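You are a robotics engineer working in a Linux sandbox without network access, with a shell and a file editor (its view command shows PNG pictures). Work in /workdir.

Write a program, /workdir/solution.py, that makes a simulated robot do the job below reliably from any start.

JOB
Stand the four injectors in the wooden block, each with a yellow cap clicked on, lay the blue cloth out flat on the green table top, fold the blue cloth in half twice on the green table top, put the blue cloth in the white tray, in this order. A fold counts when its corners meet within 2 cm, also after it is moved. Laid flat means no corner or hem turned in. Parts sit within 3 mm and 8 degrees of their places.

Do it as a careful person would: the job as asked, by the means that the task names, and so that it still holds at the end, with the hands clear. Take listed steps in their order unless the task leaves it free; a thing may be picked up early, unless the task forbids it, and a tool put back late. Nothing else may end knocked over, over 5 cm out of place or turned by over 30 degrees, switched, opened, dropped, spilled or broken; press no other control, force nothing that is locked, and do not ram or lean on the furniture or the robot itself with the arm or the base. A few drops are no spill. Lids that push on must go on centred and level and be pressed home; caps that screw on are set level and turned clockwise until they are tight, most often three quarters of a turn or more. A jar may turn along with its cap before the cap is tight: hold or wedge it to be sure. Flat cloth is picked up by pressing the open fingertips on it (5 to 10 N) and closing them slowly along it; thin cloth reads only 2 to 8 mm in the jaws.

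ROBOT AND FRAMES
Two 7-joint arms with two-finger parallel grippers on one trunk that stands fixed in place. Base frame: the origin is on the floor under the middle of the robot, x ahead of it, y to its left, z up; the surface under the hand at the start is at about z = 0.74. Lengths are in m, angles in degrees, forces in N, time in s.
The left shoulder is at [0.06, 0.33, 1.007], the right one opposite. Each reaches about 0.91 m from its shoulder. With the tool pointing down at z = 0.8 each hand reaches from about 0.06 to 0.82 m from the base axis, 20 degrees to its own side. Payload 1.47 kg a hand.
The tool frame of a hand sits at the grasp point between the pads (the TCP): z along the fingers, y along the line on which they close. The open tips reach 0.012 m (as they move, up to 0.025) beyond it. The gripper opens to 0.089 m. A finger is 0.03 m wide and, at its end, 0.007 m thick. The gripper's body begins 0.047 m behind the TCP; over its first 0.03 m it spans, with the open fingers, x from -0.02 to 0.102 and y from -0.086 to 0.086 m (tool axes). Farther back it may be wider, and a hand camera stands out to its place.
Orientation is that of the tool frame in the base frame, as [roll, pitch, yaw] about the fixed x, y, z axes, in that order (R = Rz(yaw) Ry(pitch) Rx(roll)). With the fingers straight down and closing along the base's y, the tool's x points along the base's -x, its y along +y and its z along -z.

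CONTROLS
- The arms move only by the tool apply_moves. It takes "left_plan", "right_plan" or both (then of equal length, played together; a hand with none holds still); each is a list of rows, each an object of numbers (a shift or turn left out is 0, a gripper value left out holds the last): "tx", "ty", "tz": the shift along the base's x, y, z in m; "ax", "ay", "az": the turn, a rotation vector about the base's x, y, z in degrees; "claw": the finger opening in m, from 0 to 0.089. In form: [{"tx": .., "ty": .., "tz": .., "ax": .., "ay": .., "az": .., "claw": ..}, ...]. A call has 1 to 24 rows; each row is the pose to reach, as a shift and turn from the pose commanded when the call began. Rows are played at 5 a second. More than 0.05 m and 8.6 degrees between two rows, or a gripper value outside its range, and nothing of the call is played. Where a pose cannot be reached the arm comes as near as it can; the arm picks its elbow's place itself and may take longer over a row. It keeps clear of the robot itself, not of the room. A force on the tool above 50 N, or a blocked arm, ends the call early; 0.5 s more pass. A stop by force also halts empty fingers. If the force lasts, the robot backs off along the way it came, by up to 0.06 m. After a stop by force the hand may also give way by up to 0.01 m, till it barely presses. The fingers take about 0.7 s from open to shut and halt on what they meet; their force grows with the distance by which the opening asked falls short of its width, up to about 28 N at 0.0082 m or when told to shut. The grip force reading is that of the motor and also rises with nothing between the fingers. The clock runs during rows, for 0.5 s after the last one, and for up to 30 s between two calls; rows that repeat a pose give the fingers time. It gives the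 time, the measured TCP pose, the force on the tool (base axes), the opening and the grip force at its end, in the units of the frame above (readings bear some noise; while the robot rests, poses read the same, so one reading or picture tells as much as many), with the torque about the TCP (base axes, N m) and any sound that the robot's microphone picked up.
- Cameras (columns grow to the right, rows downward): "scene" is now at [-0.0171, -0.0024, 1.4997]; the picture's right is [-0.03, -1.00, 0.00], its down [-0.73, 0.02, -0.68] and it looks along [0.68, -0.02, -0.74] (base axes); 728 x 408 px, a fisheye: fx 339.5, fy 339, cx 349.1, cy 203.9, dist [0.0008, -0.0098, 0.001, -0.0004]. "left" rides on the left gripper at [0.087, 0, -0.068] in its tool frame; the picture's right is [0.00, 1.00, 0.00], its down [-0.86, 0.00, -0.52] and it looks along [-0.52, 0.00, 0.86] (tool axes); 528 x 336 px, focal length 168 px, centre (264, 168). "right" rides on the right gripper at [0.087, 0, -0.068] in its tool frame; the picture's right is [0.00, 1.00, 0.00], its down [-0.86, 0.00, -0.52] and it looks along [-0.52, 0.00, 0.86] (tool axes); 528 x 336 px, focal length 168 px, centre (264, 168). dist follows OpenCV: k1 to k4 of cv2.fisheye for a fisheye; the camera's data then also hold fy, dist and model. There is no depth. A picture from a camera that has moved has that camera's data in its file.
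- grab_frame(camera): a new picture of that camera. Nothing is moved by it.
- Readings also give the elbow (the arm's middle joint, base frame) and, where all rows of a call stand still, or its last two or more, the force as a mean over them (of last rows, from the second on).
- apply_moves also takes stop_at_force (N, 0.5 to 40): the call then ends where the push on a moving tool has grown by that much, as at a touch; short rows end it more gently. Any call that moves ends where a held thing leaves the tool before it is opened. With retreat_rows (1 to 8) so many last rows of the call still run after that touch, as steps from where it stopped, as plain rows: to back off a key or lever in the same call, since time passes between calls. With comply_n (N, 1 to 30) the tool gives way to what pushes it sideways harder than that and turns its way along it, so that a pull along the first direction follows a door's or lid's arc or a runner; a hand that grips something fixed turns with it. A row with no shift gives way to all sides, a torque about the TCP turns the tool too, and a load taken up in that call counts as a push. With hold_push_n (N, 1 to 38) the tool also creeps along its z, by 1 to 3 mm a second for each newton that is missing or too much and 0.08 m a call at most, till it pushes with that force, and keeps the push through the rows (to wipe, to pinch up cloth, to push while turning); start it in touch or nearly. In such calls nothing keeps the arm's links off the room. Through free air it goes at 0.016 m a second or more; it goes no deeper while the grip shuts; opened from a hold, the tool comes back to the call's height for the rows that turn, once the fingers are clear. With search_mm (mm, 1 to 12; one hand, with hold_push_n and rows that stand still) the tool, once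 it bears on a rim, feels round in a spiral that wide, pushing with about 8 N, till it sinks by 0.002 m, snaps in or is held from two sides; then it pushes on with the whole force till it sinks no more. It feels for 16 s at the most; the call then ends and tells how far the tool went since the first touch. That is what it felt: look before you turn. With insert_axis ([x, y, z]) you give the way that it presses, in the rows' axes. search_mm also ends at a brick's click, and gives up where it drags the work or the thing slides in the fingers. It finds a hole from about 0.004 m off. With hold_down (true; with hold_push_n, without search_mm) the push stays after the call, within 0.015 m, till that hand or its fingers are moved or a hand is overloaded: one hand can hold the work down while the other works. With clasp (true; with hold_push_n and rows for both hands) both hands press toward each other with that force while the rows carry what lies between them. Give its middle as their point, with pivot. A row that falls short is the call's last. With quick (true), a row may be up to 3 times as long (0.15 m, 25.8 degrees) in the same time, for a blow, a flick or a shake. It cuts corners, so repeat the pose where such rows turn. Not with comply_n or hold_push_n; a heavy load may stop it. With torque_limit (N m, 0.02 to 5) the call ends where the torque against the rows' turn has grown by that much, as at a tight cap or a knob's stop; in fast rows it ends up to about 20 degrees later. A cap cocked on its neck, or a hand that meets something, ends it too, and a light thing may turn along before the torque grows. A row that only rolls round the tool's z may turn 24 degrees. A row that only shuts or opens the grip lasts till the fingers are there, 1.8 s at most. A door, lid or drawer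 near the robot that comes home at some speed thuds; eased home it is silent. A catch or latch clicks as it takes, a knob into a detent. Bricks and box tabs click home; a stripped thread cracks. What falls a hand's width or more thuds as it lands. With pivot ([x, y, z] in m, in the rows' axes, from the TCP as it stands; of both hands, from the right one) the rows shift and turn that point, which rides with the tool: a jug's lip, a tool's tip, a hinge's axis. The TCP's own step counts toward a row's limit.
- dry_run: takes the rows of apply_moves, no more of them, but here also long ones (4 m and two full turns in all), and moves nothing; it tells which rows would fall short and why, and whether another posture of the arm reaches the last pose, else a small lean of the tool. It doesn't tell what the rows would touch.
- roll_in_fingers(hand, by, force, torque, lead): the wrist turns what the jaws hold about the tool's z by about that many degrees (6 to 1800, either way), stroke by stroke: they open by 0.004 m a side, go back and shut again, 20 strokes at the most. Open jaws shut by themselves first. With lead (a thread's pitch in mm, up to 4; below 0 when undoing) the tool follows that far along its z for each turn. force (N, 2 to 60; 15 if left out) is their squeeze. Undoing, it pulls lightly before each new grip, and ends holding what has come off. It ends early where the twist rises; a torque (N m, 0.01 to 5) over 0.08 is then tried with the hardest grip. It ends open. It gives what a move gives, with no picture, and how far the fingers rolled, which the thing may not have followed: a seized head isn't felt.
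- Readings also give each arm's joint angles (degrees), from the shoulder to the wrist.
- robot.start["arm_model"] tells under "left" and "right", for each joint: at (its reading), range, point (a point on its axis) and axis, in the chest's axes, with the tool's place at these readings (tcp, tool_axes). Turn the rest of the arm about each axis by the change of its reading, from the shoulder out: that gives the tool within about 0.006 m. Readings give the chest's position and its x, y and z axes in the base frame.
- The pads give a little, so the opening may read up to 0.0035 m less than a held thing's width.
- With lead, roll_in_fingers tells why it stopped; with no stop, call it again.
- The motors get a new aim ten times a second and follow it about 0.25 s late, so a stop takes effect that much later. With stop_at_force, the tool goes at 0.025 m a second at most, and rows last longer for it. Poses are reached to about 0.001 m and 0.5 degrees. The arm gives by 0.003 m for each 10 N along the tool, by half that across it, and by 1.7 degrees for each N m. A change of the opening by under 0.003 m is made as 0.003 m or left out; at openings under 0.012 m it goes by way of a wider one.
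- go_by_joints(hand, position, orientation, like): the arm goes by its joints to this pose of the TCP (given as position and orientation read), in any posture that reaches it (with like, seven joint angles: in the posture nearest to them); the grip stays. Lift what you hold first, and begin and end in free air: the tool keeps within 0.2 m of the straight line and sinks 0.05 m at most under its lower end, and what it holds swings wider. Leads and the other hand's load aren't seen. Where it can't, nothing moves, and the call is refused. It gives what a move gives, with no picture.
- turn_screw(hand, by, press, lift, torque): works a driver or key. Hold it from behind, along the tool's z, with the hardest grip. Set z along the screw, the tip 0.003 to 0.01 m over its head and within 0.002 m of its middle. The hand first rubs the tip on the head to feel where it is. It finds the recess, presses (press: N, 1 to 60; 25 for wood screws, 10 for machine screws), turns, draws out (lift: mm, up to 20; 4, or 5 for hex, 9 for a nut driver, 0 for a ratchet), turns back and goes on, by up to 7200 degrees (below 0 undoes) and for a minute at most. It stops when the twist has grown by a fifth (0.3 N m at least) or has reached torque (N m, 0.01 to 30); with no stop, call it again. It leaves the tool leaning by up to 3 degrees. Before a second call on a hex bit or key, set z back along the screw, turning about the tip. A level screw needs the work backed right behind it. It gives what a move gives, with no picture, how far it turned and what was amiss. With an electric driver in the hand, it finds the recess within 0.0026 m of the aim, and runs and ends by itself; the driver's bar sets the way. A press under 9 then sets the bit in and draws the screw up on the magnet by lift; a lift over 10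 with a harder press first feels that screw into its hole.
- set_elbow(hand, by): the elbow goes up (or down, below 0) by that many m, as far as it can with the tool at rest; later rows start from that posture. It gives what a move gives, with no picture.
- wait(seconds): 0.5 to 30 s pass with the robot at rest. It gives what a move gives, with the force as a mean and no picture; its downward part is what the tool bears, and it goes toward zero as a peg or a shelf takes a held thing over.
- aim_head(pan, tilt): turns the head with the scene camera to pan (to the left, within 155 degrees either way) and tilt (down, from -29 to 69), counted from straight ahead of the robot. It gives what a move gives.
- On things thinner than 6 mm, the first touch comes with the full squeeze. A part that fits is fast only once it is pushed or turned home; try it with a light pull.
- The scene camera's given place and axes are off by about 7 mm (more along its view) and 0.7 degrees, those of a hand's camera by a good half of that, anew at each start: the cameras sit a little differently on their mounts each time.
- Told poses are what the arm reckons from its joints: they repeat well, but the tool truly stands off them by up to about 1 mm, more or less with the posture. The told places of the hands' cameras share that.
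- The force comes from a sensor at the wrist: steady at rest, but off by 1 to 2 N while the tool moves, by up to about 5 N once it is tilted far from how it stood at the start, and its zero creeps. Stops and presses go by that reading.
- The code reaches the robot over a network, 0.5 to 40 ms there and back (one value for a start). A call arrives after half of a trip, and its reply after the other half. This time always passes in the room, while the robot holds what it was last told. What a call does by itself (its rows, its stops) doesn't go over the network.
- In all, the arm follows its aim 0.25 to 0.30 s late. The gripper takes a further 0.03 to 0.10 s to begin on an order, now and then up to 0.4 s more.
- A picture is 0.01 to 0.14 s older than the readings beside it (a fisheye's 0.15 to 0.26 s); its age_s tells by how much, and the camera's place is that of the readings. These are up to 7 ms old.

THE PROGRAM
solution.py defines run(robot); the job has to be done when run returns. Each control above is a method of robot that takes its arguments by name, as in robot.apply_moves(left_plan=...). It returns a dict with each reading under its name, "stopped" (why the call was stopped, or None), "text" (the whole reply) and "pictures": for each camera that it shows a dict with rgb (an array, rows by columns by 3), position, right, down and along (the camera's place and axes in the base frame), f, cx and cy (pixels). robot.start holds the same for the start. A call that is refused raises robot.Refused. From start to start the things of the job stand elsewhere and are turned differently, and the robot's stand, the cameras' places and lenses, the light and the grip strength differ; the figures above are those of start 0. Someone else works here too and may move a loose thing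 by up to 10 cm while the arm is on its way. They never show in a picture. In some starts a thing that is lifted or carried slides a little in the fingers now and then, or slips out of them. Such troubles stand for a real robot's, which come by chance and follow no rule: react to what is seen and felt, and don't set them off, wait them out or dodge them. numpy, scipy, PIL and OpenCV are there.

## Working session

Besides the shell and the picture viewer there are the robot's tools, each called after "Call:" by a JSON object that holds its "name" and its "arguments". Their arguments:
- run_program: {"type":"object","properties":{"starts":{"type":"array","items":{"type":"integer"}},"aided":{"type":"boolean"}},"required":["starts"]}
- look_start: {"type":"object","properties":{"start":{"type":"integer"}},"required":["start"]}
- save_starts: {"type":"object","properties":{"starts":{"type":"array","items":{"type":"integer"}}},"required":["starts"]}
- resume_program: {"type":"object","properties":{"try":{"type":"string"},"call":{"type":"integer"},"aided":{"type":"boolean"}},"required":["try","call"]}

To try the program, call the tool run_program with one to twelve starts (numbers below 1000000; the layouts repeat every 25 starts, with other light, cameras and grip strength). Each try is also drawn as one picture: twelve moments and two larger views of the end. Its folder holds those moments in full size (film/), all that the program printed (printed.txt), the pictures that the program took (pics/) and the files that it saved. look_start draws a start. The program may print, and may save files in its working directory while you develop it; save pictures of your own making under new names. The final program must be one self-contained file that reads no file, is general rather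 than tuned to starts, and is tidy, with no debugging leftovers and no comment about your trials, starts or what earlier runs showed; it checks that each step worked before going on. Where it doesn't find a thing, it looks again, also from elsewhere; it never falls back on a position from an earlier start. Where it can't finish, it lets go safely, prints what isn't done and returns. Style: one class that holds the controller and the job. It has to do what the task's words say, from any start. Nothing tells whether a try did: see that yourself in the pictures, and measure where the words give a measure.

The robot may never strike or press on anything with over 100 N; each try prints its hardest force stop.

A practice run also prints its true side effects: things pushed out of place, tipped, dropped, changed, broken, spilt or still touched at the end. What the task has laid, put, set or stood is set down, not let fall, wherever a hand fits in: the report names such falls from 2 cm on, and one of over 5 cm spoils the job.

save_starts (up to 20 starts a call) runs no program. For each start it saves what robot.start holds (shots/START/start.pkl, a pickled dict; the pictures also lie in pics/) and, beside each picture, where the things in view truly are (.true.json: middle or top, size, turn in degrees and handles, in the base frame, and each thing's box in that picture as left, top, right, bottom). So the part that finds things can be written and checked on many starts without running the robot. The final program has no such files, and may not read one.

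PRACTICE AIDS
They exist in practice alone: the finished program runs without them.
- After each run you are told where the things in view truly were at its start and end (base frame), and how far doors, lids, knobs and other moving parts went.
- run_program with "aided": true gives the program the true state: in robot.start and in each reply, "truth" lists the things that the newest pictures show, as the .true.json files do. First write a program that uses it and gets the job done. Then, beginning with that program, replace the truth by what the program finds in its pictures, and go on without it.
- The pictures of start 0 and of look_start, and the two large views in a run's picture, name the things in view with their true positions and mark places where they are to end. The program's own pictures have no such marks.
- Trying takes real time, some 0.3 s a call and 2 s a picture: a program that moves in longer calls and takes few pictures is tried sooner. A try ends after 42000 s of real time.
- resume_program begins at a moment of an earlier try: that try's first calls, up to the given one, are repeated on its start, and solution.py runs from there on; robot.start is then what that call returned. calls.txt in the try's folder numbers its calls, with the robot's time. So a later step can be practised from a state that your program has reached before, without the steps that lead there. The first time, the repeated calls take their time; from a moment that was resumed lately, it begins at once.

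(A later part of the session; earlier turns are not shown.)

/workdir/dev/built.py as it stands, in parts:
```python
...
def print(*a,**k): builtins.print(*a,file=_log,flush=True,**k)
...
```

Call:
{"name": "run_program", "arguments": {"starts": [251,252,255,256,300,303,306,307,308,311,312,314], "aided": true}}

```text
start 251: the program ran to its end; ended at 705 s after 361 calls; force stops 0; side effects: none; picture: runs/150_start251/film.png
truly, at the start (base frame, m): tested injector middle [0.57, 0.344, 0.802], turned -90.0 degrees; tested injector middle [0.57, 0.298, 0.802], turned -90.0 degrees; tested injector middle [0.57, 0.252, 0.802], turned -90.0 degrees; tested injector middle [0.57, 0.206, 0.802], turned -90.0 degrees; yellow dust cap middle [0.528, 0.278, 0.759], turned -95.0 degrees; yellow dust cap middle [0.529, 0.33, 0.759], turned 143.0 degrees; yellow dust cap middle [0.407, 0.355, 0.759], turned 63.0 degrees; blue cloth middle [0.413, -0.366, 0.757], its own corners [[0.519, -0.292, 0.741], [0.479, -0.402, 0.741], [0.343, -0.378, 0.741], [0.331, -0.284, 0.741]], 29% lying open; green table top top [0.67, 0.09, 0.74], turned -90.0 degrees; cloth tray top [0.74, 0.275, 0.744], turned -90.0 degrees; carrying block middle [0.472, 0.275, 0.777], turned -90.0 degrees; injector board middle [0.48, 0.275, 0.77], turned -90.0 degrees; orange t-shirt middle [0.463, 0.555, 0.783], its own corners (two of the hem, then the upper outer ends) [[0.344, 0.555, 0.749], [0.502, 0.571, 0.745], [0.364, 0.44, 0.756], [0.385, 0.636, 0.749]], the middle of its top edge [0.591, 0.484, 0.746], 14% lying open; laundry tray middle [0.47, 0.547, 0.762], turned -90.0 degrees
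truly, at the end (base frame, m): tested injector middle [0.57, 0.344, 0.802], turned -90.0 degrees; tested injector middle [0.57, 0.298, 0.802], turned -90.0 degrees; tested injector middle [0.57, 0.252, 0.802], turned -90.0 degrees; tested injector middle [0.57, 0.206, 0.802], turned -90.0 degrees; yellow dust cap middle [0.524, 0.373, 0.759], turned 161.0 degrees; yellow dust cap middle [0.407, 0.355, 0.759], turned 63.0 degrees; blue cloth middle [0.726, 0.286, 0.752], its own corners [[0.654, 0.216, 0.745], [0.655, 0.214, 0.753], [0.652, 0.219, 0.745], [0.672, 0.2, 0.745]], 24% lying open; green table top top [0.67, 0.09, 0.74], turned -90.0 degrees; cloth tray top [0.74, 0.275, 0.744], turned -90.0 degrees; orange t-shirt middle [0.463, 0.555, 0.783], its own corners (two of the hem, then the upper outer ends) [[0.344, 0.555, 0.749], [0.502, 0.571, 0.745], [0.364, 0.44, 0.756], [0.385, 0.636, 0.749]], the middle of its top edge [0.591, 0.484, 0.746], 14% lying open; laundry tray middle [0.47, 0.547, 0.762], turned -90.0 degrees; carrying block middle [0.472, 0.275, 0.777], turned -90.0 degrees; injector board middle [0.48, 0.275, 0.77], turned -90.0 degrees

start 252: the program ran to its end; ended at 1042 s after 483 calls; force stops 0; side effects: none; picture: runs/150_start252/film.png
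truly, at the start (base frame, m): tested injector middle [0.52, 0.394, 0.802], turned -90.0 degrees; tested injector middle [0.48, 0.324, 0.765], turned 97.0 degrees; tested injector middle [0.52, 0.302, 0.802], turned -90.0 degrees; tested injector middle [0.521, 0.179, 0.753], turned -173.0 degrees; yellow dust cap middle [0.368, 0.358, 0.759], turned 149.0 degrees; yellow dust cap middle [0.357, 0.415, 0.759], turned 63.0 degrees; yellow dust cap middle [0.311, 0.294, 0.759], turned 176.0 degrees; yellow dust cap middle [0.323, 0.23, 0.759], turned -57.0 degrees; blue cloth middle [0.406, -0.314, 0.758], its own corners [[0.52, -0.283, 0.758], [0.465, -0.36, 0.741], [0.354, -0.352, 0.741], [0.396, -0.221, 0.742]], 25% lying open; green table top top [0.62, 0.14, 0.74], turned -90.0 degrees; cloth tray top [0.728, 0.295, 0.744], turned -103.0 degrees; carrying block middle [0.422, 0.325, 0.777], turned -90.0 degrees; injector board middle [0.43, 0.325, 0.77], turned -90.0 degrees; orange t-shirt middle [0.413, 0.605, 0.783], its own corners (two of the hem, then the upper outer ends) [[0.294, 0.605, 0.749], [0.452, 0.621, 0.745], [0.314, 0.49, 0.756], [0.335, 0.686, 0.749]], the middle of its top edge [0.541, 0.534, 0.746], 14% lying open; red peg middle [0.635, -0.205, 0.746], turned -4.0 degrees; laundry tray middle [0.42, 0.597, 0.762], turned -90.0 degrees
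truly, at the end (base frame, m): tested injector middle [0.52, 0.394, 0.802], turned -90.0 degrees; tested injector middle [0.48, 0.324, 0.765], turned 97.0 degrees; tested injector middle [0.52, 0.302, 0.802], turned -90.0 degrees; tested injector middle [0.527, 0.184, 0.752], turned -117.0 degrees; blue cloth middle [0.718, 0.308, 0.751], its own corners [[0.628, 0.264, 0.748], [0.633, 0.258, 0.75], [0.625, 0.263, 0.745], [0.63, 0.262, 0.747]], 24% lying open; green table top top [0.62, 0.14, 0.74], turned -90.0 degrees; cloth tray top [0.728, 0.295, 0.744], turned -103.0 degrees; carrying block middle [0.422, 0.325, 0.777], turned -90.0 degrees; orange t-shirt middle [0.413, 0.605, 0.783], its own corners (two of the hem, then the upper outer ends) [[0.294, 0.605, 0.749], [0.452, 0.621, 0.745], [0.314, 0.49, 0.756], [0.335, 0.686, 0.749]], the middle of its top edge [0.541, 0.534, 0.746], 14% lying open; injector board middle [0.43, 0.325, 0.77], turned -90.0 degrees; laundry tray middle [0.42, 0.597, 0.762], turned -90.0 degrees

start 255: the program ran to its end; ended at 1100 s after 505 calls; force stops 0; side effects: none; picture: runs/150_start255/film.png
truly, at the start (base frame, m): tested injector middle [0.57, 0.344, 0.802], turned -90.0 degrees; tested injector middle [0.57, 0.298, 0.802], turned -90.0 degrees; tested injector middle [0.57, 0.252, 0.802], turned -90.0 degrees; tested injector middle [0.57, 0.206, 0.802], turned -90.0 degrees; yellow dust cap middle [0.357, 0.352, 0.759], turned 44.0 degrees; yellow dust cap middle [0.392, 0.323, 0.759], turned -179.0 degrees; yellow dust cap middle [0.358, 0.251, 0.759], turned -65.0 degrees; yellow dust cap middle [0.534, 0.341, 0.759], turned -178.0 degrees; blue cloth middle [0.464, -0.365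, 0.757], its own corners [[0.593, -0.367, 0.741], [0.509, -0.436, 0.741], [0.407, -0.371, 0.741], [0.472, -0.239, 0.741]], 30% lying open; green table top top [0.67, 0.09, 0.74], turned -90.0 degrees; cloth tray top [0.754, 0.264, 0.744], turned -95.0 degrees; carrying block middle [0.472, 0.275, 0.777], turned -90.0 degrees; injector board middle [0.48, 0.275, 0.77], turned -90.0 degrees
truly, at the end (base frame, m): tested injector middle [0.57, 0.344, 0.802], turned -90.0 degrees; tested injector middle [0.57, 0.298, 0.802], turned -90.0 degrees; tested injector middle [0.57, 0.252, 0.802], turned -90.0 degrees; tested injector middle [0.57, 0.206, 0.802], turned -90.0 degrees; yellow dust cap middle [0.358, 0.251, 0.759], turned -65.0 degrees; blue cloth middle [0.742, 0.288, 0.755], its own corners [[0.66, 0.227, 0.745], [0.664, 0.227, 0.747], [0.661, 0.225, 0.747], [0.705, 0.236, 0.751]], 21% lying open; green table top top [0.67, 0.09, 0.74], turned -90.0 degrees; cloth tray top [0.754, 0.264, 0.744], turned -95.0 degrees; orange t-shirt middle [0.463, 0.555, 0.783], its own corners (two of the hem, then the upper outer ends) [[0.344, 0.555, 0.749], [0.502, 0.571, 0.745], [0.364, 0.439, 0.756], [0.386, 0.636, 0.749]], the middle of its top edge [0.591, 0.484, 0.746], 14% lying open; laundry tray middle [0.47, 0.547, 0.762], turned -90.0 degrees; carrying block middle [0.472, 0.275, 0.777], turned -90.0 degrees; injector board middle [0.48, 0.275, 0.77], turned -90.0 degrees

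start 256: the program ran to its end; ended at 801 s after 380 calls; force stops 0; side effects: none; picture: runs/150_start256/film.png
truly, at the start (base frame, m): tested injector middle [0.283, 0.281, 0.765], turned 1.0 degrees; tested injector middle [0.47, 0.298, 0.802], turned -90.0 degrees; tested injector middle [0.431, 0.302, 0.765], turned -82.0 degrees; tested injector middle [0.29, 0.184, 0.764], turned 123.0 degrees; yellow dust cap middle [0.312, 0.333, 0.759], turned 59.0 degrees; yellow dust cap middle [0.48, 0.165, 0.747], turned -55.0 degrees; yellow dust cap middle [0.237, 0.203, 0.748], turned -90.0 degrees; yellow dust cap middle [0.251, 0.369, 0.759], turned -62.0 degrees; blue cloth middle [0.339, -0.38, 0.757], its own corners [[0.454, -0.371, 0.745], [0.395, -0.428, 0.741], [0.295, -0.393, 0.741], [0.236, -0.297, 0.741]], 29% lying open; green table top top [0.57, 0.09, 0.74], turned -90.0 degrees; cloth tray top [0.658, 0.263, 0.744], turned -88.0 degrees; carrying block middle [0.372, 0.275, 0.777], turned -90.0 degrees; injector board middle [0.38, 0.275, 0.77], turned -90.0 degrees; white tray middle [0.658, 0.263, 0.751], turned -88.0 degrees; orange t-shirt middle [0.363, 0.555, 0.783], its own corners (two of the hem, then the upper outer ends) [[0.244, 0.555, 0.749], [0.402, 0.571, 0.745], [0.264, 0.439, 0.756], [0.286, 0.636, 0.749]], the middle of its top edge [0.491, 0.484, 0.746], 14% lying open; laundry tray middle [0.37, 0.547, 0.762], turned -90.0 degrees
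truly, at the end (base frame, m): tested injector middle [0.283, 0.281, 0.765], turned 1.0 degrees; tested injector middle [0.47, 0.298, 0.802], turned -90.0 degrees; tested injector middle [0.431, 0.302, 0.765], turned -82.0 degrees; tested injector middle [0.29, 0.184, 0.764], turned 123.0 degrees; yellow dust cap middle [0.312, 0.333, 0.759], turned 59.0 degrees; yellow dust cap middle [0.48, 0.165, 0.747], turned -55.0 degrees; yellow dust cap middle [0.237, 0.203, 0.748], turned -90.0 degrees; yellow dust cap middle [0.251, 0.369, 0.759], turned -62.0 degrees; blue cloth middle [0.343, -0.071, 0.749], its own corners [[0.245, -0.064, 0.742], [0.243, -0.065, 0.743], [0.243, -0.061, 0.745], [0.254, -0.053, 0.741]], 20% lying open; green table top top [0.57, 0.09, 0.74], turned -90.0 degrees; cloth tray top [0.658, 0.263, 0.744], turned -88.0 degrees; orange t-shirt middle [0.363, 0.555, 0.783], its own corners (two of the hem, then the upper outer ends) [[0.244, 0.555, 0.749], [0.402, 0.571, 0.745], [0.264, 0.439, 0.756], [0.286, 0.636, 0.749]], the middle of its top edge [0.491, 0.484, 0.746], 14% lying open; laundry tray middle [0.37, 0.547, 0.762], turned -90.0 degrees; carrying block middle [0.372, 0.275, 0.777], turned -90.0 degrees; injector board middle [0.38, 0.275, 0.77], turned -90.0 degrees; yellow peg middle [0.585, -0.305, 0.746], turned 5.0 degrees

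start 300: the program ran to its end; ended at 938 s after 455 calls; force stops 0; side effects: none; picture: runs/150_start300/film.png
truly, at the start (base frame, m): tested injector middle [0.479, 0.44, 0.765], turned 80.0 degrees; tested injector middle [0.352, 0.429, 0.765], turned 96.0 degrees; tested injector middle [0.52, 0.402, 0.802], turned -90.0 degrees; tested injector middle [0.52, 0.356, 0.802], turned -90.0 degrees; yellow dust cap middle [0.3, 0.455, 0.759], turned 31.0 degrees; yellow dust cap middle [0.314, 0.287, 0.747], turned -14.0 degrees; yellow dust cap middle [0.359, 0.501, 0.759], turned -96.0 degrees; yellow dust cap middle [0.324, 0.373, 0.759], turned 127.0 degrees; blue cloth middle [0.406, -0.185, 0.763], its own corners [[0.502, -0.134, 0.741], [0.456, -0.232, 0.741], [0.359, -0.194, 0.801], [0.428, -0.095, 0.741]], 21% lying open; green table top top [0.62, 0.24, 0.74], turned -90.0 degrees; cloth tray top [0.719, 0.362, 0.744], turned -97.0 degrees; carrying block middle [0.422, 0.425, 0.777], turned -90.0 degrees; injector board middle [0.43, 0.425, 0.77], turned -90.0 degrees; orange t-shirt middle [0.413, 0.705, 0.783], its own corners (two of the hem, then the upper outer ends) [[0.294, 0.705, 0.749], [0.452, 0.721, 0.745], [0.314, 0.589, 0.756], [0.336, 0.786, 0.749]], the middle of its top edge [0.541, 0.634, 0.746], 14% lying open; laundry tray middle [0.42, 0.697, 0.762], turned -90.0 degrees; red peg middle [0.635, -0.105, 0.746], turned -4.0 degrees
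truly, at the end (base frame, m): tested injector middle [0.479, 0.44, 0.765], turned 80.0 degrees; tested injector middle [0.352, 0.429, 0.765], turned 96.0 degrees; tested injector middle [0.52, 0.402, 0.802], turned -90.0 degrees; tested injector middle [0.52, 0.356, 0.802], turned -90.0 degrees; yellow dust cap middle [0.3, 0.455, 0.759], turned 31.0 degrees; yellow dust cap middle [0.359, 0.501, 0.759], turned -96.0 degrees; blue cloth middle [0.711, 0.367, 0.753], its own corners [[0.623, 0.317, 0.747], [0.639, 0.297, 0.745], [0.622, 0.315, 0.749], [0.63, 0.311, 0.745]], 24% lying open; green table top top [0.62, 0.24, 0.74], turned -90.0 degrees; cloth tray top [0.719, 0.362, 0.744], turned -97.0 degrees; carrying block middle [0.422, 0.425, 0.777], turned -90.0 degrees; injector board middle [0.43, 0.425, 0.77], turned -90.0 degrees; orange t-shirt middle [0.413, 0.705, 0.783], its own corners (two of the hem, then the upper outer ends) [[0.294, 0.705, 0.749], [0.452, 0.721, 0.745], [0.314, 0.589, 0.756], [0.336, 0.786, 0.749]], the middle of its top edge [0.541, 0.634, 0.746], 14% lying open; laundry tray middle [0.42, 0.697, 0.762], turned -90.0 degrees

start 303: the program ran to its end; ended at 805 s after 396 calls; force stops 0; side effects: none; picture: runs/150_start303/film.png
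truly, at the start (base frame, m): tested injector middle [0.525, 0.381, 0.784], turned -92.0 degrees; tested injector middle [0.354, 0.3, 0.765], turned 85.0 degrees; tested injector middle [0.52, 0.252, 0.802], turned -90.0 degrees; tested injector middle [0.478, 0.138, 0.753], turned -114.0 degrees; yellow dust cap middle [0.311, 0.306, 0.759], turned 75.0 degrees; yellow dust cap middle [0.28, 0.247, 0.749], turned 88.0 degrees; yellow dust cap middle [0.285, 0.384, 0.748], turned 47.0 degrees; yellow dust cap middle [0.306, 0.201, 0.759], turned -95.0 degrees; blue cloth middle [0.438, -0.408, 0.759], its own corners [[0.553, -0.39, 0.76], [0.475, -0.46, 0.741], [0.375, -0.437, 0.741], [0.451, -0.324, 0.744]], 23% lying open; green table top top [0.62, 0.09, 0.74], turned -90.0 degrees; cloth tray top [0.695, 0.215, 0.744], turned -92.0 degrees; carrying block middle [0.422, 0.275, 0.777], turned -90.0 degrees; red peg middle [0.635, -0.255, 0.746], turned -4.0 degrees; yellow peg middle [0.635, -0.305, 0.746], turned 5.0 degrees; injector board middle [0.43, 0.275, 0.77], turned -90.0 degrees; peg tin middle [0.745, -0.275, 0.755], turned 0.0 degrees
truly, at the end (base frame, m): tested injector middle [0.525, 0.381, 0.784], turned -92.0 degrees; tested injector middle [0.354, 0.3, 0.765], turned 85.0 degrees; tested injector middle [0.52, 0.252, 0.802], turned -90.0 degrees; tested injector middle [0.478, 0.138, 0.753], turned -114.0 degrees; yellow dust cap middle [0.311, 0.306, 0.759], turned 75.0 degrees; yellow dust cap middle [0.28, 0.247, 0.749], turned 88.0 degrees; yellow dust cap middle [0.306, 0.201, 0.759], turned -95.0 degrees; blue cloth middle [0.674, 0.216, 0.75], its own corners [[0.599, 0.145, 0.747], [0.601, 0.145, 0.748], [0.592, 0.151, 0.747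], [0.601, 0.142, 0.745]], 24% lying open; green table top top [0.62, 0.09, 0.74], turned -90.0 degrees; cloth tray top [0.695, 0.215, 0.744], turned -92.0 degrees; orange t-shirt middle [0.412, 0.557, 0.783], its own corners (two of the hem, then the upper outer ends) [[0.294, 0.556, 0.749], [0.451, 0.573, 0.745], [0.315, 0.44, 0.756], [0.335, 0.637, 0.749]], the middle of its top edge [0.541, 0.486, 0.746], 14% lying open; laundry tray middle [0.42, 0.548, 0.762], turned -90.0 degrees; carrying block middle [0.422, 0.275, 0.777], turned -90.0 degrees; injector board middle [0.43, 0.275, 0.77], turned -90.0 degrees

start 306: the program ran to its end; ended at 925 s after 438 calls; force stops 0; side effects: none; picture: runs/150_start306/film.png
truly, at the start (base frame, m): tested injector middle [0.283, 0.281, 0.765], turned 1.0 degrees; tested injector middle [0.47, 0.298, 0.802], turned -90.0 degrees; tested injector middle [0.431, 0.302, 0.765], turned -82.0 degrees; tested injector middle [0.29, 0.184, 0.764], turned 123.0 degrees; yellow dust cap middle [0.312, 0.333, 0.759], turned 59.0 degrees; yellow dust cap middle [0.48, 0.165, 0.747], turned -55.0 degrees; yellow dust cap middle [0.237, 0.203, 0.748], turned -90.0 degrees; yellow dust cap middle [0.251, 0.369, 0.759], turned -62.0 degrees; blue cloth middle [0.339, -0.38, 0.757], its own corners [[0.454, -0.371, 0.745], [0.395, -0.428, 0.741], [0.295, -0.393, 0.741], [0.236, -0.297, 0.741]], 29% lying open; green table top top [0.57, 0.09, 0.74], turned -90.0 degrees; cloth tray top [0.658, 0.263, 0.744], turned -88.0 degrees; carrying block middle [0.372, 0.275, 0.777], turned -90.0 degrees; red peg middle [0.585, -0.255, 0.746], turned -4.0 degrees; injector board middle [0.38, 0.275, 0.77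], turned -90.0 degrees; yellow peg middle [0.585, -0.305, 0.746], turned 5.0 degrees; peg tin middle [0.695, -0.275, 0.755], turned 0.0 degrees
truly, at the end (base frame, m): tested injector middle [0.283, 0.281, 0.765], turned 1.0 degrees; tested injector middle [0.47, 0.298, 0.802], turned -90.0 degrees; tested injector middle [0.431, 0.302, 0.765], turned -82.0 degrees; tested injector middle [0.29, 0.184, 0.764], turned 123.0 degrees; yellow dust cap middle [0.312, 0.333, 0.759], turned 59.0 degrees; yellow dust cap middle [0.48, 0.165, 0.747], turned -55.0 degrees; yellow dust cap middle [0.237, 0.203, 0.748], turned -90.0 degrees; yellow dust cap middle [0.251, 0.369, 0.759], turned -62.0 degrees; blue cloth middle [0.65, 0.275, 0.752], its own corners [[0.577, 0.201, 0.749], [0.587, 0.214, 0.752], [0.559, 0.223, 0.745], [0.571, 0.203, 0.745]], 24% lying open; green table top top [0.57, 0.09, 0.74], turned -90.0 degrees; cloth tray top [0.658, 0.263, 0.744], turned -88.0 degrees; orange t-shirt middle [0.363, 0.555, 0.783], its own corners (two of the hem, then the upper outer ends) [[0.244, 0.555, 0.749], [0.402, 0.571, 0.745], [0.264, 0.439, 0.756], [0.286, 0.636, 0.749]], the middle of its top edge [0.491, 0.484, 0.746], 14% lying open; laundry tray middle [0.37, 0.547, 0.762], turned -90.0 degrees; carrying block middle [0.372, 0.275, 0.777], turned -90.0 degrees; injector board middle [0.38, 0.275, 0.77], turned -90.0 degrees; yellow peg middle [0.585, -0.305, 0.746], turned 5.0 degrees

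start 307: the program ran to its end; ended at 791 s after 386 calls; force stops 0; side effects: none; picture: runs/150_start307/film.png
truly, at the start (base frame, m): tested injector middle [0.526, 0.408, 0.764], turned 25.0 degrees; tested injector middle [0.57, 0.348, 0.802], turned -90.0 degrees; tested injector middle [0.57, 0.302, 0.802], turned -90.0 degrees; tested injector middle [0.57, 0.256, 0.802], turned -90.0 degrees; yellow dust cap middle [0.361, 0.404, 0.759], turned 56.0 degrees; yellow dust cap middle [0.417, 0.417, 0.759], turned -14.0 degrees; yellow dust cap middle [0.423, 0.34, 0.759], turned 6.0 degrees; yellow dust cap middle [0.529, 0.365, 0.759], turned -113.0 degrees; blue cloth middle [0.448, -0.348, 0.76], its own corners [[0.546, -0.312, 0.741], [0.493, -0.415, 0.741], [0.369, -0.354, 0.741], [0.491, -0.298, 0.786]], 24% lying open; green table top top [0.67, 0.14, 0.74], turned -90.0 degrees; cloth tray top [0.778, 0.266, 0.744], turned -104.0 degrees; carrying block middle [0.472, 0.325, 0.777], turned -90.0 degrees; injector board middle [0.48, 0.325, 0.77], turned -90.0 degrees; red peg middle [0.685, -0.205, 0.746], turned -4.0 degrees; orange t-shirt middle [0.463, 0.606, 0.783], its own corners (two of the hem, then the upper outer ends) [[0.344, 0.606, 0.749], [0.502, 0.622, 0.745], [0.364, 0.49, 0.756], [0.385, 0.687, 0.749]], the middle of its top edge [0.591, 0.534, 0.746], 14% lying open; yellow peg middle [0.685, -0.255, 0.746], turned 5.0 degrees
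truly, at the end (base frame, m): tested injector middle [0.526, 0.408, 0.764], turned 25.0 degrees; tested injector middle [0.57, 0.348, 0.802], turned -90.0 degrees; tested injector middle [0.57, 0.302, 0.802], turned -90.0 degrees; tested injector middle [0.57, 0.256, 0.802], turned -90.0 degrees; yellow dust cap middle [0.361, 0.404, 0.759], turned 56.0 degrees; yellow dust cap middle [0.417, 0.417, 0.759], turned -14.0 degrees; yellow dust cap middle [0.423, 0.34, 0.759], turned 6.0 degrees; blue cloth middle [0.77, 0.264, 0.754], its own corners [[0.683, 0.214, 0.747], [0.677, 0.233, 0.75], [0.674, 0.249, 0.754], [0.683, 0.223, 0.745]], 22% lying open; green table top top [0.67, 0.14, 0.74], turned -90.0 degrees; cloth tray top [0.778, 0.266, 0.744], turned -104.0 degrees; carrying block middle [0.472, 0.325, 0.777], turned -90.0 degrees; orange t-shirt middle [0.463, 0.606, 0.783], its own corners (two of the hem, then the upper outer ends) [[0.344, 0.606, 0.749], [0.502, 0.622, 0.745], [0.364, 0.49, 0.756], [0.385, 0.687, 0.749]], the middle of its top edge [0.591, 0.534, 0.746], 14% lying open; injector board middle [0.48, 0.325, 0.77], turned -90.0 degrees; laundry tray middle [0.47, 0.598, 0.762], turned -90.0 degrees

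start 308: the program ran to its end; ended at 727 s after 352 calls; force stops 0; side effects: none; picture: runs/150_start308/film.png
truly, at the start (base frame, m): tested injector middle [0.498, 0.36, 0.765], turned 11.0 degrees; tested injector middle [0.67, 0.348, 0.802], turned -90.0 degrees; tested injector middle [0.67, 0.302, 0.802], turned -90.0 degrees; tested injector middle [0.67, 0.256, 0.802], turned -90.0 degrees; yellow dust cap middle [0.45, 0.322, 0.759], turned -179.0 degrees; yellow dust cap middle [0.485, 0.238, 0.759], turned 19.0 degrees; yellow dust cap middle [0.436, 0.252, 0.747], turned -178.0 degrees; blue cloth middle [0.559, -0.36, 0.761], its own corners [[0.61, -0.28, 0.741], [0.6, -0.404, 0.741], [0.508, -0.378, 0.741], [0.596, -0.277, 0.748]], 20% lying open; green table top top [0.77, 0.14, 0.74], turned -90.0 degrees; cloth tray top [0.84, 0.325, 0.744], turned -90.0 degrees; carrying block middle [0.572, 0.325, 0.777], turned -90.0 degrees; injector board middle [0.58, 0.325, 0.77], turned -90.0 degrees
truly, at the end (base frame, m): tested injector middle [0.498, 0.36, 0.765], turned 11.0 degrees; tested injector middle [0.67, 0.348, 0.802], turned -90.0 degrees; tested injector middle [0.67, 0.302, 0.802], turned -90.0 degrees; tested injector middle [0.67, 0.256, 0.802], turned -90.0 degrees; yellow dust cap middle [0.623, 0.33, 0.759], turned 81.0 degrees; yellow dust cap middle [0.45, 0.322, 0.759], turned -179.0 degrees; yellow dust cap middle [0.485, 0.238, 0.759], turned 19.0 degrees; yellow dust cap middle [0.436, 0.252, 0.747], turned -178.0 degrees; blue cloth middle [0.558, -0.013, 0.751], its own corners [[0.465, 0.001, 0.743], [0.463, -0.009, 0.741], [0.461, -0.009, 0.743], [0.478, 0.009, 0.741]], 19% lying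 open; green table top top [0.77, 0.14, 0.74], turned -90.0 degrees; cloth tray top [0.84, 0.325, 0.744], turned -90.0 degrees; carrying block middle [0.572, 0.325, 0.777], turned -90.0 degrees; orange t-shirt middle [0.563, 0.605, 0.783], its own corners (two of the hem, then the upper outer ends) [[0.444, 0.605, 0.749], [0.602, 0.621, 0.745], [0.464, 0.49, 0.756], [0.485, 0.686, 0.749]], the middle of its top edge [0.691, 0.534, 0.746], 14% lying open; laundry tray middle [0.57, 0.597, 0.762], turned -90.0 degrees; injector board middle [0.58, 0.325, 0.77], turned -90.0 degrees

start 311: the program ran to its end; ended at 877 s after 430 calls; force stops 0; side effects: none; picture: runs/150_start311/film.png
truly, at the start (base frame, m): tested injector middle [0.677, 0.341, 0.752], turned 91.0 degrees; tested injector middle [0.67, 0.248, 0.802], turned -90.0 degrees; tested injector middle [0.67, 0.202, 0.802], turned -90.0 degrees; tested injector middle [0.67, 0.156, 0.802], turned -90.0 degrees; yellow dust cap middle [0.447, 0.177, 0.759], turned 176.0 degrees; yellow dust cap middle [0.49, 0.166, 0.759], turned 89.0 degrees; yellow dust cap middle [0.461, 0.332, 0.748], turned -179.0 degrees; blue cloth middle [0.591, -0.407, 0.761], its own corners [[0.66, -0.324, 0.754], [0.65, -0.444, 0.741], [0.528, -0.422, 0.741], [0.621, -0.36, 0.777]], 20% lying open; green table top top [0.77, 0.04, 0.74], turned -90.0 degrees; cloth tray top [0.87, 0.183, 0.744], turned -102.0 degrees; carrying block middle [0.572, 0.225, 0.777], turned -90.0 degrees; injector board middle [0.58, 0.225, 0.77], turned -90.0 degrees; orange t-shirt middle [0.563, 0.509, 0.783], its own corners (two of the hem, then the upper outer ends) [[0.444, 0.508, 0.749], [0.601, 0.526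, 0.745], [0.467, 0.391, 0.757], [0.484, 0.589, 0.749]], the middle of its top edge [0.692, 0.44, 0.746], 14% lying open; laundry tray middle [0.57, 0.501, 0.762], turned -89.0 degrees
truly, at the end (base frame, m): tested injector middle [0.677, 0.341, 0.752], turned 91.0 degrees; tested injector middle [0.67, 0.248, 0.802], turned -90.0 degrees; tested injector middle [0.67, 0.202, 0.802], turned -90.0 degrees; tested injector middle [0.67, 0.156, 0.802], turned -90.0 degrees; yellow dust cap middle [0.623, 0.268, 0.759], turned -112.0 degrees; yellow dust cap middle [0.461, 0.332, 0.748], turned -179.0 degrees; blue cloth middle [0.846, 0.164, 0.751], its own corners [[0.753, 0.16, 0.75], [0.75, 0.098, 0.746], [0.746, 0.139, 0.751], [0.752, 0.139, 0.751]], 26% lying open; green table top top [0.77, 0.04, 0.74], turned -90.0 degrees; cloth tray top [0.87, 0.183, 0.744], turned -102.0 degrees; orange t-shirt middle [0.563, 0.509, 0.783], its own corners (two of the hem, then the upper outer ends) [[0.444, 0.508, 0.749], [0.601, 0.526, 0.745], [0.467, 0.391, 0.757], [0.484, 0.589, 0.749]], the middle of its top edge [0.692, 0.44, 0.746], 14% lying open; laundry tray middle [0.57, 0.501, 0.762], turned -89.0 degrees; carrying block middle [0.572, 0.225, 0.777], turned -90.0 degrees

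start 312: the program ran to its end; ended at 733 s after 369 calls; force stops 0; side effects: none; picture: runs/150_start312/film.png
truly, at the start (base frame, m): tested injector middle [0.52, 0.394, 0.802], turned -90.0 degrees; tested injector middle [0.481, 0.396, 0.764], turned -161.0 degrees; tested injector middle [0.461, 0.345, 0.764], turned 0.0 degrees; tested injector middle [0.479, 0.264, 0.781], turned -53.0 degrees; yellow dust cap middle [0.346, 0.268, 0.759], turned -115.0 degrees; yellow dust cap middle [0.331, 0.433, 0.748], turned 0.0 degrees; yellow dust cap middle [0.31, 0.193, 0.747], turned -105.0 degrees; yellow dust cap middle [0.372, 0.409, 0.759], turned -101.0 degrees; blue cloth middle [0.448, -0.339, 0.76], its own corners [[0.555, -0.309, 0.747], [0.512, -0.403, 0.741], [0.357, -0.345, 0.741], [0.446, -0.255, 0.748]], 24% lying open; green table top top [0.62, 0.14, 0.74], turned -90.0 degrees; cloth tray top [0.723, 0.309, 0.744], turned -85.0 degrees; carrying block middle [0.418, 0.325, 0.777], turned -91.0 degrees; red peg middle [0.635, -0.205, 0.746], turned -4.0 degrees; yellow peg middle [0.635, -0.255, 0.746], turned 5.0 degrees; injector board middle [0.43, 0.325, 0.77], turned -90.0 degrees; peg tin middle [0.745, -0.225, 0.755], turned 0.0 degrees
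truly, at the end (base frame, m): tested injector middle [0.52, 0.394, 0.802], turned -90.0 degrees; tested injector middle [0.481, 0.396, 0.764], turned -161.0 degrees; tested injector middle [0.461, 0.345, 0.764], turned 0.0 degrees; tested injector middle [0.479, 0.264, 0.781], turned -53.0 degrees; yellow dust cap middle [0.346, 0.268, 0.759], turned -115.0 degrees; yellow dust cap middle [0.31, 0.193, 0.747], turned -105.0 degrees; blue cloth middle [0.713, 0.308, 0.751], its own corners [[0.632, 0.243, 0.747], [0.63, 0.244, 0.748], [0.63, 0.243, 0.75], [0.637, 0.245, 0.745]], 24% lying open; green table top top [0.62, 0.14, 0.74], turned -90.0 degrees; cloth tray top [0.723, 0.309, 0.744], turned -85.0 degrees; carrying block middle [0.418, 0.325, 0.777], turned -91.0 degrees; orange t-shirt middle [0.413, 0.605, 0.783], its own corners (two of the hem, then the upper outer ends) [[0.294, 0.605, 0.749], [0.452, 0.621, 0.745], [0.314, 0.49, 0.756], [0.335, 0.686, 0.749]], the middle of its top edge [0.541, 0.534, 0.746], 14% lying open; injector board middle [0.43, 0.325, 0.77], turned -90.0 degrees; laundry tray middle [0.42, 0.597, 0.762], turned -90.0 degrees

start 314: the program ran to its end; ended at 823 s after 426 calls; force stops 0; side effects: none; picture: runs/150_start314/film.png
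truly, at the start (base frame, m): tested injector middle [0.57, 0.344, 0.802], turned -90.0 degrees; tested injector middle [0.398, 0.389, 0.753], turned -93.0 degrees; tested injector middle [0.539, 0.275, 0.764], turned 29.0 degrees; tested injector middle [0.541, 0.331, 0.764], turned -121.0 degrees; yellow dust cap middle [0.396, 0.32, 0.759], turned -52.0 degrees; yellow dust cap middle [0.352, 0.303, 0.759], turned -93.0 degrees; yellow dust cap middle [0.385, 0.252, 0.759], turned -90.0 degrees; blue cloth middle [0.466, -0.377, 0.759], its own corners [[0.584, -0.356, 0.76], [0.52, -0.441, 0.741], [0.421, -0.38, 0.741], [0.467, -0.29, 0.756]], 25% lying open; green table top top [0.67, 0.09, 0.74], turned -90.0 degrees; cloth tray top [0.77, 0.208, 0.744], turned -103.0 degrees; carrying block middle [0.469, 0.275, 0.777], turned -90.0 degrees; injector board middle [0.48, 0.275, 0.77], turned -90.0 degrees; orange t-shirt middle [0.463, 0.556, 0.783], its own corners (two of the hem, then the upper outer ends) [[0.344, 0.556, 0.749], [0.502, 0.572, 0.745], [0.364, 0.44, 0.756], [0.386, 0.637, 0.749]], the middle of its top edge [0.591, 0.484, 0.746], 14% lying open; laundry tray middle [0.47, 0.548, 0.762], turned -90.0 degrees; red peg middle [0.685, -0.255, 0.746], turned -4.0 degrees; white tray middle [0.77, 0.208, 0.751], turned -103.0 degrees
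truly, at the end (base frame, m): tested injector middle [0.57, 0.344, 0.802], turned -90.0 degrees; tested injector middle [0.398, 0.389, 0.753], turned -93.0 degrees; tested injector middle [0.539, 0.275, 0.764], turned 29.0 degrees; tested injector middle [0.541, 0.331, 0.764], turned -121.0 degrees; yellow dust cap middle [0.396, 0.32, 0.759], turned -52.0 degrees; yellow dust cap middle [0.588, 0.251, 0.759], turned -157.0 degrees; blue cloth middle [0.757, 0.22, 0.754], its own corners [[0.678, 0.167, 0.75], [0.692, 0.166, 0.751], [0.665, 0.157, 0.745], [0.688, 0.15, 0.746]], 23% lying open; green table top top [0.67, 0.09, 0.74], turned -90.0 degrees; cloth tray top [0.77, 0.208, 0.744], turned -103.0 degrees; orange t-shirt middle [0.463, 0.556, 0.783], its own corners (two of the hem, then the upper outer ends) [[0.344, 0.556, 0.749], [0.502, 0.572, 0.745], [0.364, 0.44, 0.756], [0.386, 0.637, 0.749]], the middle of its top edge [0.591, 0.484, 0.746], 14% lying open; laundry tray middle [0.47, 0.548, 0.762], turned -90.0 degrees; carrying block middle [0.469, 0.275, 0.777], turned -90.0 degrees; injector board middle [0.48, 0.275, 0.77], turned -90.0 degrees
```

```bash
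cd /workdir; ./h.sh 150; for d in runs/150_*; do echo ${d: -3} $(grep -h ' far ' $d/log.txt | cut -d' ' -f5-) : $(grep -h '^>>' $d/log.txt | cut -c3-); done
```

```text
251 
  #181 m1 5  0 op 46.5 w 3.8 asym 2.9 rest 236 S30(-4,-30)(-4,-1)(-1,-6) m2 21 S30(-1,-30)(-4,0)(-5,-8) m2 10 w0.0073 | TRAY sp17 S31(16,-26)(0,-8)(3,-9) m 23 | TRAY sp19 S28(-2,3)(18,-16)(1,-2) m 22 DONE 361
252 
  #328 m1 7  0 op 52.7 w 3.1 asym 0.7 rest 228 S11(1,11)(-1,6)(0,0) m2 8 w0.0066 | TRAY sp24 S11(4,-1)(3,1)(9,-4) m 28 | TRAY sp25 S11(5,-1)(3,1)(8,-5) m 29 DONE 483
255 
  #376 m1 6  0 op 50.5 w 4.0 asym 1.4 rest 233 S48(1,-7)(-2,-4)(35,-26) m2 15 w0.0067 | TRAY sp25 S46(4,0)(1,-2)(45,9) m 38 DONE 505
256 
  #271 m1 7  0 op 47.6 w 3.6 asym -1.1 rest 231 S10(-5,-8)(-6,-5)(-6,-2) m2 8 w0.004 DONE 380
300 
  #249 m1 7  0 op 53.3 w 3.8 asym -10.1 rest 231  1 op 69.9 w 9.6 asym -8.3 rest 255  2 op 44.3 w 3.5 asym -4.6 rest 260  3 op 76.1 w 4.5 asym -3.8 rest 210 S20(-8,14)(-7,18)(-5,16) m2 11 S20(-7,14)(-6,19)(-7,15) m2 8 w0.0109 | TRAY sp27 S26(-9,14)(-16,20)(-17,18) m 32 DONE 455
303 
  #239 m1 6  0 op 54.3 w 4.0 asym 0.5 rest 236 S9(-6,-6)(-2,-7)(-2,-5) m2 6 w0.0065 | TRAY sp17 S19(-1,3)(-8,17)(1,2) m 20 | TRAY sp17 S13(-2,3)(-9,9)(0,3) m 19 DONE 396
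306 
  #283 m1 12  0 op 44.2 w 3.7 asym -0.6 rest 239 S33(9,-32)(8,-28)(15,-15) m2 15 S31(10,-29)(9,-27)(14,-23) m2 13 w0.0067 | TRAY sp20 S30(12,-20)(18,-22)(28,-9) m 36 DONE 438
307 
  #225 m1 7  0 op 52.9 w 3.6 asym 2.7 rest 234 S19(4,18)(-5,15)(-3,18) m2 11 S18(3,18)(-6,14)(-8,14) m2 9 w0.0044 | TRAY sp24 S37(0,-9)(-6,10)(-9,26) m 43 DONE 386
308 
  #222 m1 7  0 op 53.9 w 3.6 asym -4.3 rest 236 S22(-10,-11)(-9,-20)(-7,-6) m2 12 S21(-8,-11)(-6,-20)(-5,-13) m2 7 w0.0072 DONE 352
311 
  #229 m1 5  0 op 41.4 w 3.8 asym -1.6 rest 236 S12(-7,-5)(0,-12)(0,-8) m2 8 w0.0077 | TRAY sp4 S62(3,62)(-4,41)(2,41) m 17 | TRAY sp5 S62(3,62)(-4,41)(2,41) m 18 DONE 430
312 
  #205 m1 7  0 op 52.0 w 3.9 asym 0.5 rest 234 S10(-6,-7)(-7,-6)(-6,-3) m2 6 w0.007 | TRAY sp21 S8(-5,-3)(-6,-1)(-6,-3) m 27 | TRAY sp21 S9(-5,-2)(-7,-1)(-7,-2) m 25 DONE 369
314 
  #209 m1 6  0 op 36.7 w 10.0 asym 0.3 rest 243  1 op 60.1 w 3.3 asym 1.7 rest 226 S25(3,-25)(3,-18)(19,-14) m2 16 S28(6,-25)(6,-18)(15,-23) m2 15 w0.0044 | TRAY sp23 S35(22,-8)(29,19)(15,11) m 28 | TRAY sp22 S29(23,-7)(13,10)(27,9) m 27 DONE 426
251 left hand out of reach, approached as far as the arm can: row 1 right hand out of reach, approached as far as the arm can: row 1 L 309 w 3.8 left hand out of reach, approached as far as the arm can: row 1 left hand out of reach, approached as far as the arm can: row 1 left hand out of reach, approached as far as the arm can: row 1 left hand out of reach, approached as far as the arm can: row 1 left hand out of reach, approached as far as the arm can: row 1 left hand out of reach, approached as far as the arm can: row 1 : S30(24,18)(22,21)(15,17) op82 w7.3 S32(27,17)(22,20)(19,16) op54 w8.0 S31(27,16)(22,19)(20,15) op68 w6.6 S29(23,17)(17,18)(17,13)
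252 left hand out of reach, approached as far as the arm can: row 1 right hand out of reach, approached as far as the arm can: row 1 right hand out of reach, approached as far as the arm can: row 1 right hand out of reach, approached as far as the arm can: row 1 right hand out of reach, approached as far as the arm can: row 1 right hand out of reach, approached as far as the arm can: row 1 L 314 w 4.7 left hand out of reach, approached as far as the arm can: row 1 : S11(8,7)(4,5)(0,0) op68 w6.6 S10(8,6)(4,5)(1,-1) op82 w11.3 S15(7,5)(0,1)(-3,-6) op54 w10.5 S14(7,5)(1,2)(-2,-5)
255 left hand out of reach, approached as far as the arm can: row 1 right hand out of reach, approached as far as the arm can: row 1 left hand out of reach, approached as far as the arm can: row 1 right hand out of reach, approached as far as the arm can: row 1 L 313 w 3.6 left hand out of reach, approached as far as the arm can: row 1 left hand out of reach, approached as far as the arm can: row 1 left hand out of reach, approached as far as the arm can: row 1 : S48(4,5)(0,4)(9,-38) op68 w6.7 S45(5,5)(0,5)(13,-34) op82 w8.9 S45(4,6)(-1,4)(14,-35) op54 w8.4 S47(3,5)(-1,4)(18,-34)
256 left hand out of reach, approached as far as the arm can: row 1 right hand out of reach, approached as far as the arm can: row 1 right hand out of reach, approached as far as the arm can: row 1 right hand out of reach, approached as far as the arm can: row 1 right hand out of reach, approached as far as the arm can: row 1 right hand out of reach, approached as far as the arm can: row 1 right hand out of reach, approached as far as the arm can: row 1 L 312 w 4.4 left hand out of reach, approached as far as the arm can: row 1 left hand out of reach, approached as far as the arm can: row 1 left hand out of reach, approached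 as far as the arm can: row 1 left hand out of reach, approached as far as the arm can: row 1 : S10(9,2)(2,3)(4,5) op54 w4.0 S10(10,2)(1,2)(3,4) op68 w10.8 S13(12,2)(-1,2)(1,4) op82 w8.7 S16(14,1)(-2,1)(1,4)
300 right hand out of reach, approached as far as the arm can: row 1 right hand out of reach, approached as far as the arm can: row 1 right hand out of reach, approached as far as the arm can: row 1 right hand out of reach, approached as far as the arm can: row 1 right hand out of reach, approached as far as the arm can: row 1 right hand out of reach, approached as far as the arm can: row 1 L 313 w 3.8 left hand out of reach, approached as far as the arm can: row 1 : S20(-4,-3)(-10,-17)(-4,-2) op68 w10.9 S22(1,-1)(-11,-19)(-4,-4) op82 w11.5 S27(4,-2)(-15,-22)(-3,-5) op54 w5.1 S38(10,-2)(-22,-22)(-8,-3)
303 left hand out of reach, approached as far as the arm can: row 1 right hand out of reach, approached as far as the arm can: row 1 right hand out of reach, approached as far as the arm can: row 1 right hand out of reach, approached as far as the arm can: row 1 L 313 w 3.6 left hand out of reach, approached as far as the arm can: row 1 left hand out of reach, approached as far as the arm can: row 1 left hand out of reach, approached as far as the arm can: row 1 left hand out of reach, approached as far as the arm can: row 1 left hand out of reach, approached as far as the arm can: row 1 : S9(8,0)(2,-4)(3,-2) op68 w6.5 S9(8,0)(1,-3)(3,0) op82 w8.4 S10(9,0)(1,-6)(5,-2) op54 w10.3 S12(11,-3)(0,-3)(1,0)
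306 left hand out of reach, approached as far as the arm can: row 1 right hand out of reach, approached as far as the arm can: row 1 right hand out of reach, approached as far as the arm can: row 1 right hand out of reach, approached as far as the arm can: row 1 right hand out of reach, approached as far as the arm can: row 1 right hand out of reach, approached as far as the arm can: row 1 right hand out of reach, approached as far as the arm can: row 1 ('l', array([162., 99.]), array([157., 93., 3.]), array([-0., -1., 1.])) ('r', array([-111., -154.]), array([-118., -154., 4.]), array([ 0., -0., 0.])) stopped in row 1 (right hand): the force on the tool changed by as much as was asked; the commanded pose now lies on the row's line, as far along as the tool got right hand out of reach, approached as far as the arm can: row 1 right hand out of reach, approached as far as the arm can: row 1 L 316 w 4.1 left hand out of reach, approached as far as the arm can: row 1 left hand out of reach, approached as far as the arm can: row 1 left hand out of reach, approached as far as the arm can: row 1 left hand out of reach, approached as far as the arm can: row 1 left hand out of reach, approached as far as the arm can: row 1 : S31(23,20)(1,2)(7,-1) op68 w6.7 S33(26,20)(3,1)(8,-7) op82 w8.5 S43(25,20)(1,-2)(10,-20) op54 w5.9 S37(24,18)(1,-2)(12,-16)
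307 left hand out of reach, approached as far as the arm can: row 1 right hand out of reach, approached as far as the arm can: row 1 L 312 w 3.6 left hand out of reach, approached as far as the arm can: row 1 left hand out of reach, approached as far as the arm can: row 1 left hand out of reach, approached as far as the arm can: row 1 left hand out of reach, approached as far as the arm can: row 1 : S18(16,9)(7,14)(6,15) op54 w4.4 S18(16,9)(9,12)(9,14) op68 w6.5 S19(16,7)(10,12)(11,14) op82 w5.6 S19(16,7)(12,12)(12,13)
308 right hand out of reach, approached as far as the arm can: row 1 right hand out of reach, approached as far as the arm can: row 1 left hand out of reach, approached as far as the arm can: row 1 left hand out of reach, approached as far as the arm can: row 1 right hand out of reach, approached as far as the arm can: row 1 right hand out of reach, approached as far as the arm can: row 1 L 312 w 3.6 left hand out of reach, approached as far as the arm can: row 1 right hand out of reach, approached as far as the arm can: row 1 left hand out of reach, approached as far as the arm can: row 1 left hand out of reach, approached as far as the arm can: row 1 left hand out of reach, approached as far as the arm can: row 1 : S21(14,0)(-6,-7)(0,-4) op82 w7.2 S20(13,-1)(-7,-6)(-4,-4) op54 w11.2 S20(14,0)(-5,-6)(-3,-4) op68 w8.8 S25(14,-6)(-9,-4)(-11,-2)
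311 right hand out of reach, approached as far as the arm can: row 1 left hand out of reach, approached as far as the arm can: row 1 left hand out of reach, approached as far as the arm can: row 1 left hand out of reach, approached as far as the arm can: row 1 right hand out of reach, approached as far as the arm can: row 1 left hand out of reach, approached as far as the arm can: row 1 left hand out of reach, approached as far as the arm can: row 1 L 313 w 3.8 left hand out of reach, approached as far as the arm can: row 1 left hand out of reach, approached as far as the arm can: row 1 left hand out of reach, approached as far as the arm can: row 1 left hand out of reach, approached as far as the arm can: row 1 left hand out of reach, approached as far as the arm can: row 1 left hand out of reach, approached as far as the arm can: row 1 : S12(8,-2)(0,-10)(3,-7) op82 w7.7 S12(8,-2)(-1,-11)(0,-7) op54 w7.7 S12(8,-2)(-2,-10)(-2,-7) op68 w11.5 S15(10,-2)(-2,-11)(-2,-8)
312 left hand out of reach, approached as far as the arm can: row 1 right hand out of reach, approached as far as the arm can: row 1 right hand out of reach, approached as far as the arm can: row 1 right hand out of reach, approached as far as the arm can: row 1 L 314 w 5.9 left hand out of reach, approached as far as the arm can: row 1 left hand out of reach, approached as far as the arm can: row 1 left hand out of reach, approached as far as the arm can: row 1 : S10(9,0)(0,1)(3,3) op68 w7.0 S9(8,-1)(1,1)(2,2) op82 w9.7 S15(11,0)(-2,-1)(10,8) op54 w8.6 S15(11,-3)(-3,-1)(1,2)
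314 left hand out of reach, approached as far as the arm can: row 1 right hand out of reach, approached as far as the arm can: row 1 L 311 w 4.4 L 298 w 3.7 left hand out of reach, approached as far as the arm can: row 1 left hand out of reach, approached as far as the arm can: row 1 left hand out of reach, approached as far as the arm can: row 1 : S28(16,20)(6,4)(7,-6) op82 w4.4 S23(12,17)(4,3)(17,-4) op54 w5.2 S30(11,17)(5,4)(27,-1) op68 w8.9 S34(14,13)(7,2)(24,-11)
```

```bash
cd /workdir; python3 dev/an1.py 150 0 | cut -c7-; python3 - <<'E'
import glob,re,numpy as np
for d in sorted(glob.glob('runs/150*')):
    L=open(d+'/log.txt').read().split('\n')
    T=[np.array([eval(x) for x in re.findall(r'\([-\d,]+\)',l)]) for l in L if l.startswith('>#')]
    print(d[-3:],'x',*T[-1][:,0],'y',*T[-1][:,1],'z',*T[-1][:,2],[l for l in L if l.startswith('>>')][0][3:])
E
```

```text
303 n281 S9 m6 len164 wid161 rw161 notch4 sh271  wr12 (-8,0)(-6,-3)(-5,-1)
256 n313 S10 m8 len165 wid165 rw164 notch6 sh274  wr13 (-9,-1)(-7,1)(-5,3)
312 n246 S10 m6 len164 wid163 rw162 notch4 sh271  wr23 (-9,0)(-9,0)(-6,2)
252 n385 S10 m20 len157 wid163 rw163 notch7 sh244  wr22 (8,6)(3,4)(0,0)
252 n369 S11 m8 len164 wid161 rw161 notch7 sh268  wr33 (8,7)(3,4)(0,0)
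303 n330 S12 m18 len159 wid162 rw160 notch7 sh250  wr18 (-11,0)(-11,-2)(-9,0)
311 n273 S12 m8 len163 wid166 rw166 notch5 sh271  wr10 (-8,1)(-8,-8)(-5,-5)
256 n346 S13 m19 len156 wid163 rw163 notch4 sh248  wr17 (-12,-1)(-12,0)(-11,1)
312 n278 S15 m32 len158 wid167 rw167 notch10 sh237  wr29 (-10,0)(-12,-1)(0,7)
252 n402 S15 m35 len151 wid164 rw163 notch7 sh216  wr34 (-7,-5)(-7,-3)(-10,-10)
311 n319 S15 m42 len129 wid165 rw165 notch6 sh190  wr28 (-9,1)(-11,-9)(-12,-6)
256 n361 S16 m49 len135 wid166 rw163 notch5 sh203  wr25 (-14,-1)(-16,-1)(-13,1)
311 n371 S17 m38 len136 wid163 rw163 notch7 sh203  wr25 (-13,1)(-14,-8)(-16,-4)
307 n266 S19 m11 len167 wid166 rw166 notch9 sh272  wr16 (16,8)(8,13)(11,14)
300 n347 S20 m11 len162 wid163 rw163 notch8 sh262  wr28 (4,15)(8,17)(8,14)
308 n265 S22 m12 len170 wid163 rw163 notch9 sh271  wr16 (-14,1)(-21,-4)(-8,2)
308 n335 S25 m55 len126 wid166 rw160 notch7 sh194  wr37 (23,2)(8,5)(-1,1)
314 n282 S25 m16 len171 wid169 rw169 notch15 sh271  wr20 (-17,-18)(-11,-13)(1,-23)
300 n401 S27 m36 len161 wid162 rw162 notch14 sh231  wr27 (18,19)(14,21)(11,16)
314 n304 S28 m15 len164 wid169 rw169 notch16 sh269  wr15 (-16,-19)(-10,-15)(-9,-25)
314 n336 S30 m32 len146 wid166 rw166 notch12 sh216  wr27 (-11,-17)(-6,-13)(15,-18)
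251 n223 S30 m21 len171 wid165 rw164 notch18 sh272  wr24 (-25,-16)(-3,2)(-5,-3)
306 n350 S31 m13 len165 wid171 rw171 notch19 sh273  wr12 (-23,-20)(-21,-18)(-16,-21)
251 n262 S32 m26 len156 wid167 rw166 notch18 sh238  wr19 (-26,-17)(-5,2)(-7,-1)
306 n325 S33 m15 len171 wid171 rw171 notch20 sh275  wr12 (-24,-22)(-21,-19)(-6,-20)
314 n351 S34 m27 len147 wid162 rw162 notch13 sh214  wr38 (-12,-13)(-6,-10)(11,-23)
306 n398 S37 m36 len151 wid173 rw173 notch19 sh233  wr19 (-24,-18)(-22,-20)(-12,-33)
300 n416 S38 m27 len156 wid165 rw165 notch18 sh244  wr19 (33,17)(23,20)(14,17)
306 n382 S43 m15 len158 wid173 rw173 notch19 sh247  wr27 (-24,-19)(-23,-21)(-14,-39)
255 n434 S45 m17 len163 wid159 rw158 notch6 sh253  wr28 (-4,-5)(-4,0)(7,-39)
255 n418 S48 m15 len163 wid160 rw158 notch5 sh261  wr29 (-4,-5)(-4,-1)(4,-43)
251 x -55 -58 -55 -55 y 118 125 -120 -118 z 13 1 1 8  S30(24,18)(22,21)(15,17)
252 x -55 -57 -54 -55 y 117 117 -116 -115 z 3 1 1 3  S11(8,7)(4,5)(0,0)
255 x -64 -63 -45 -34 y 116 117 -125 -117 z 3 1 1 5  S48(4,5)(0,4)(9,-38)
256 x -42 -43 -58 -58 y 121 123 -117 -116 z 4 1 1 3  S10(9,2)(2,3)(4,5)
300 x -61 -63 -53 -60 y 105 103 -102 -101 z 2 1 1 3  S20(-4,-3)(-10,-17)(-4,-2)
303 x -56 -55 -57 -57 y 120 123 -117 -117 z 3 1 1 2  S9(8,0)(2,-4)(3,-2)
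306 x -45 -44 -17 -19 y 125 129 -124 -118 z 6 3 1 4  S31(23,20)(1,2)(7,-1)
307 x -46 -47 -54 -53 y 123 125 -120 -119 z 3 1 3 4  S18(16,9)(7,14)(6,15)
308 x -41 -43 -53 -54 y 121 124 -125 -120 z 4 1 1 8  S21(14,0)(-6,-7)(0,-4)
311 x -53 -54 -51 -54 y 119 122 -118 -117 z 5 1 1 5  S12(8,-2)(0,-10)(3,-7)
312 x -51 -51 -61 -60 y 119 121 -118 -116 z 5 1 1 3  S10(9,0)(0,1)(3,3)
314 x -47 -47 -35 -38 y 118 121 -117 -101 z 5 3 1 3  S28(16,20)(6,4)(7,-6)
```

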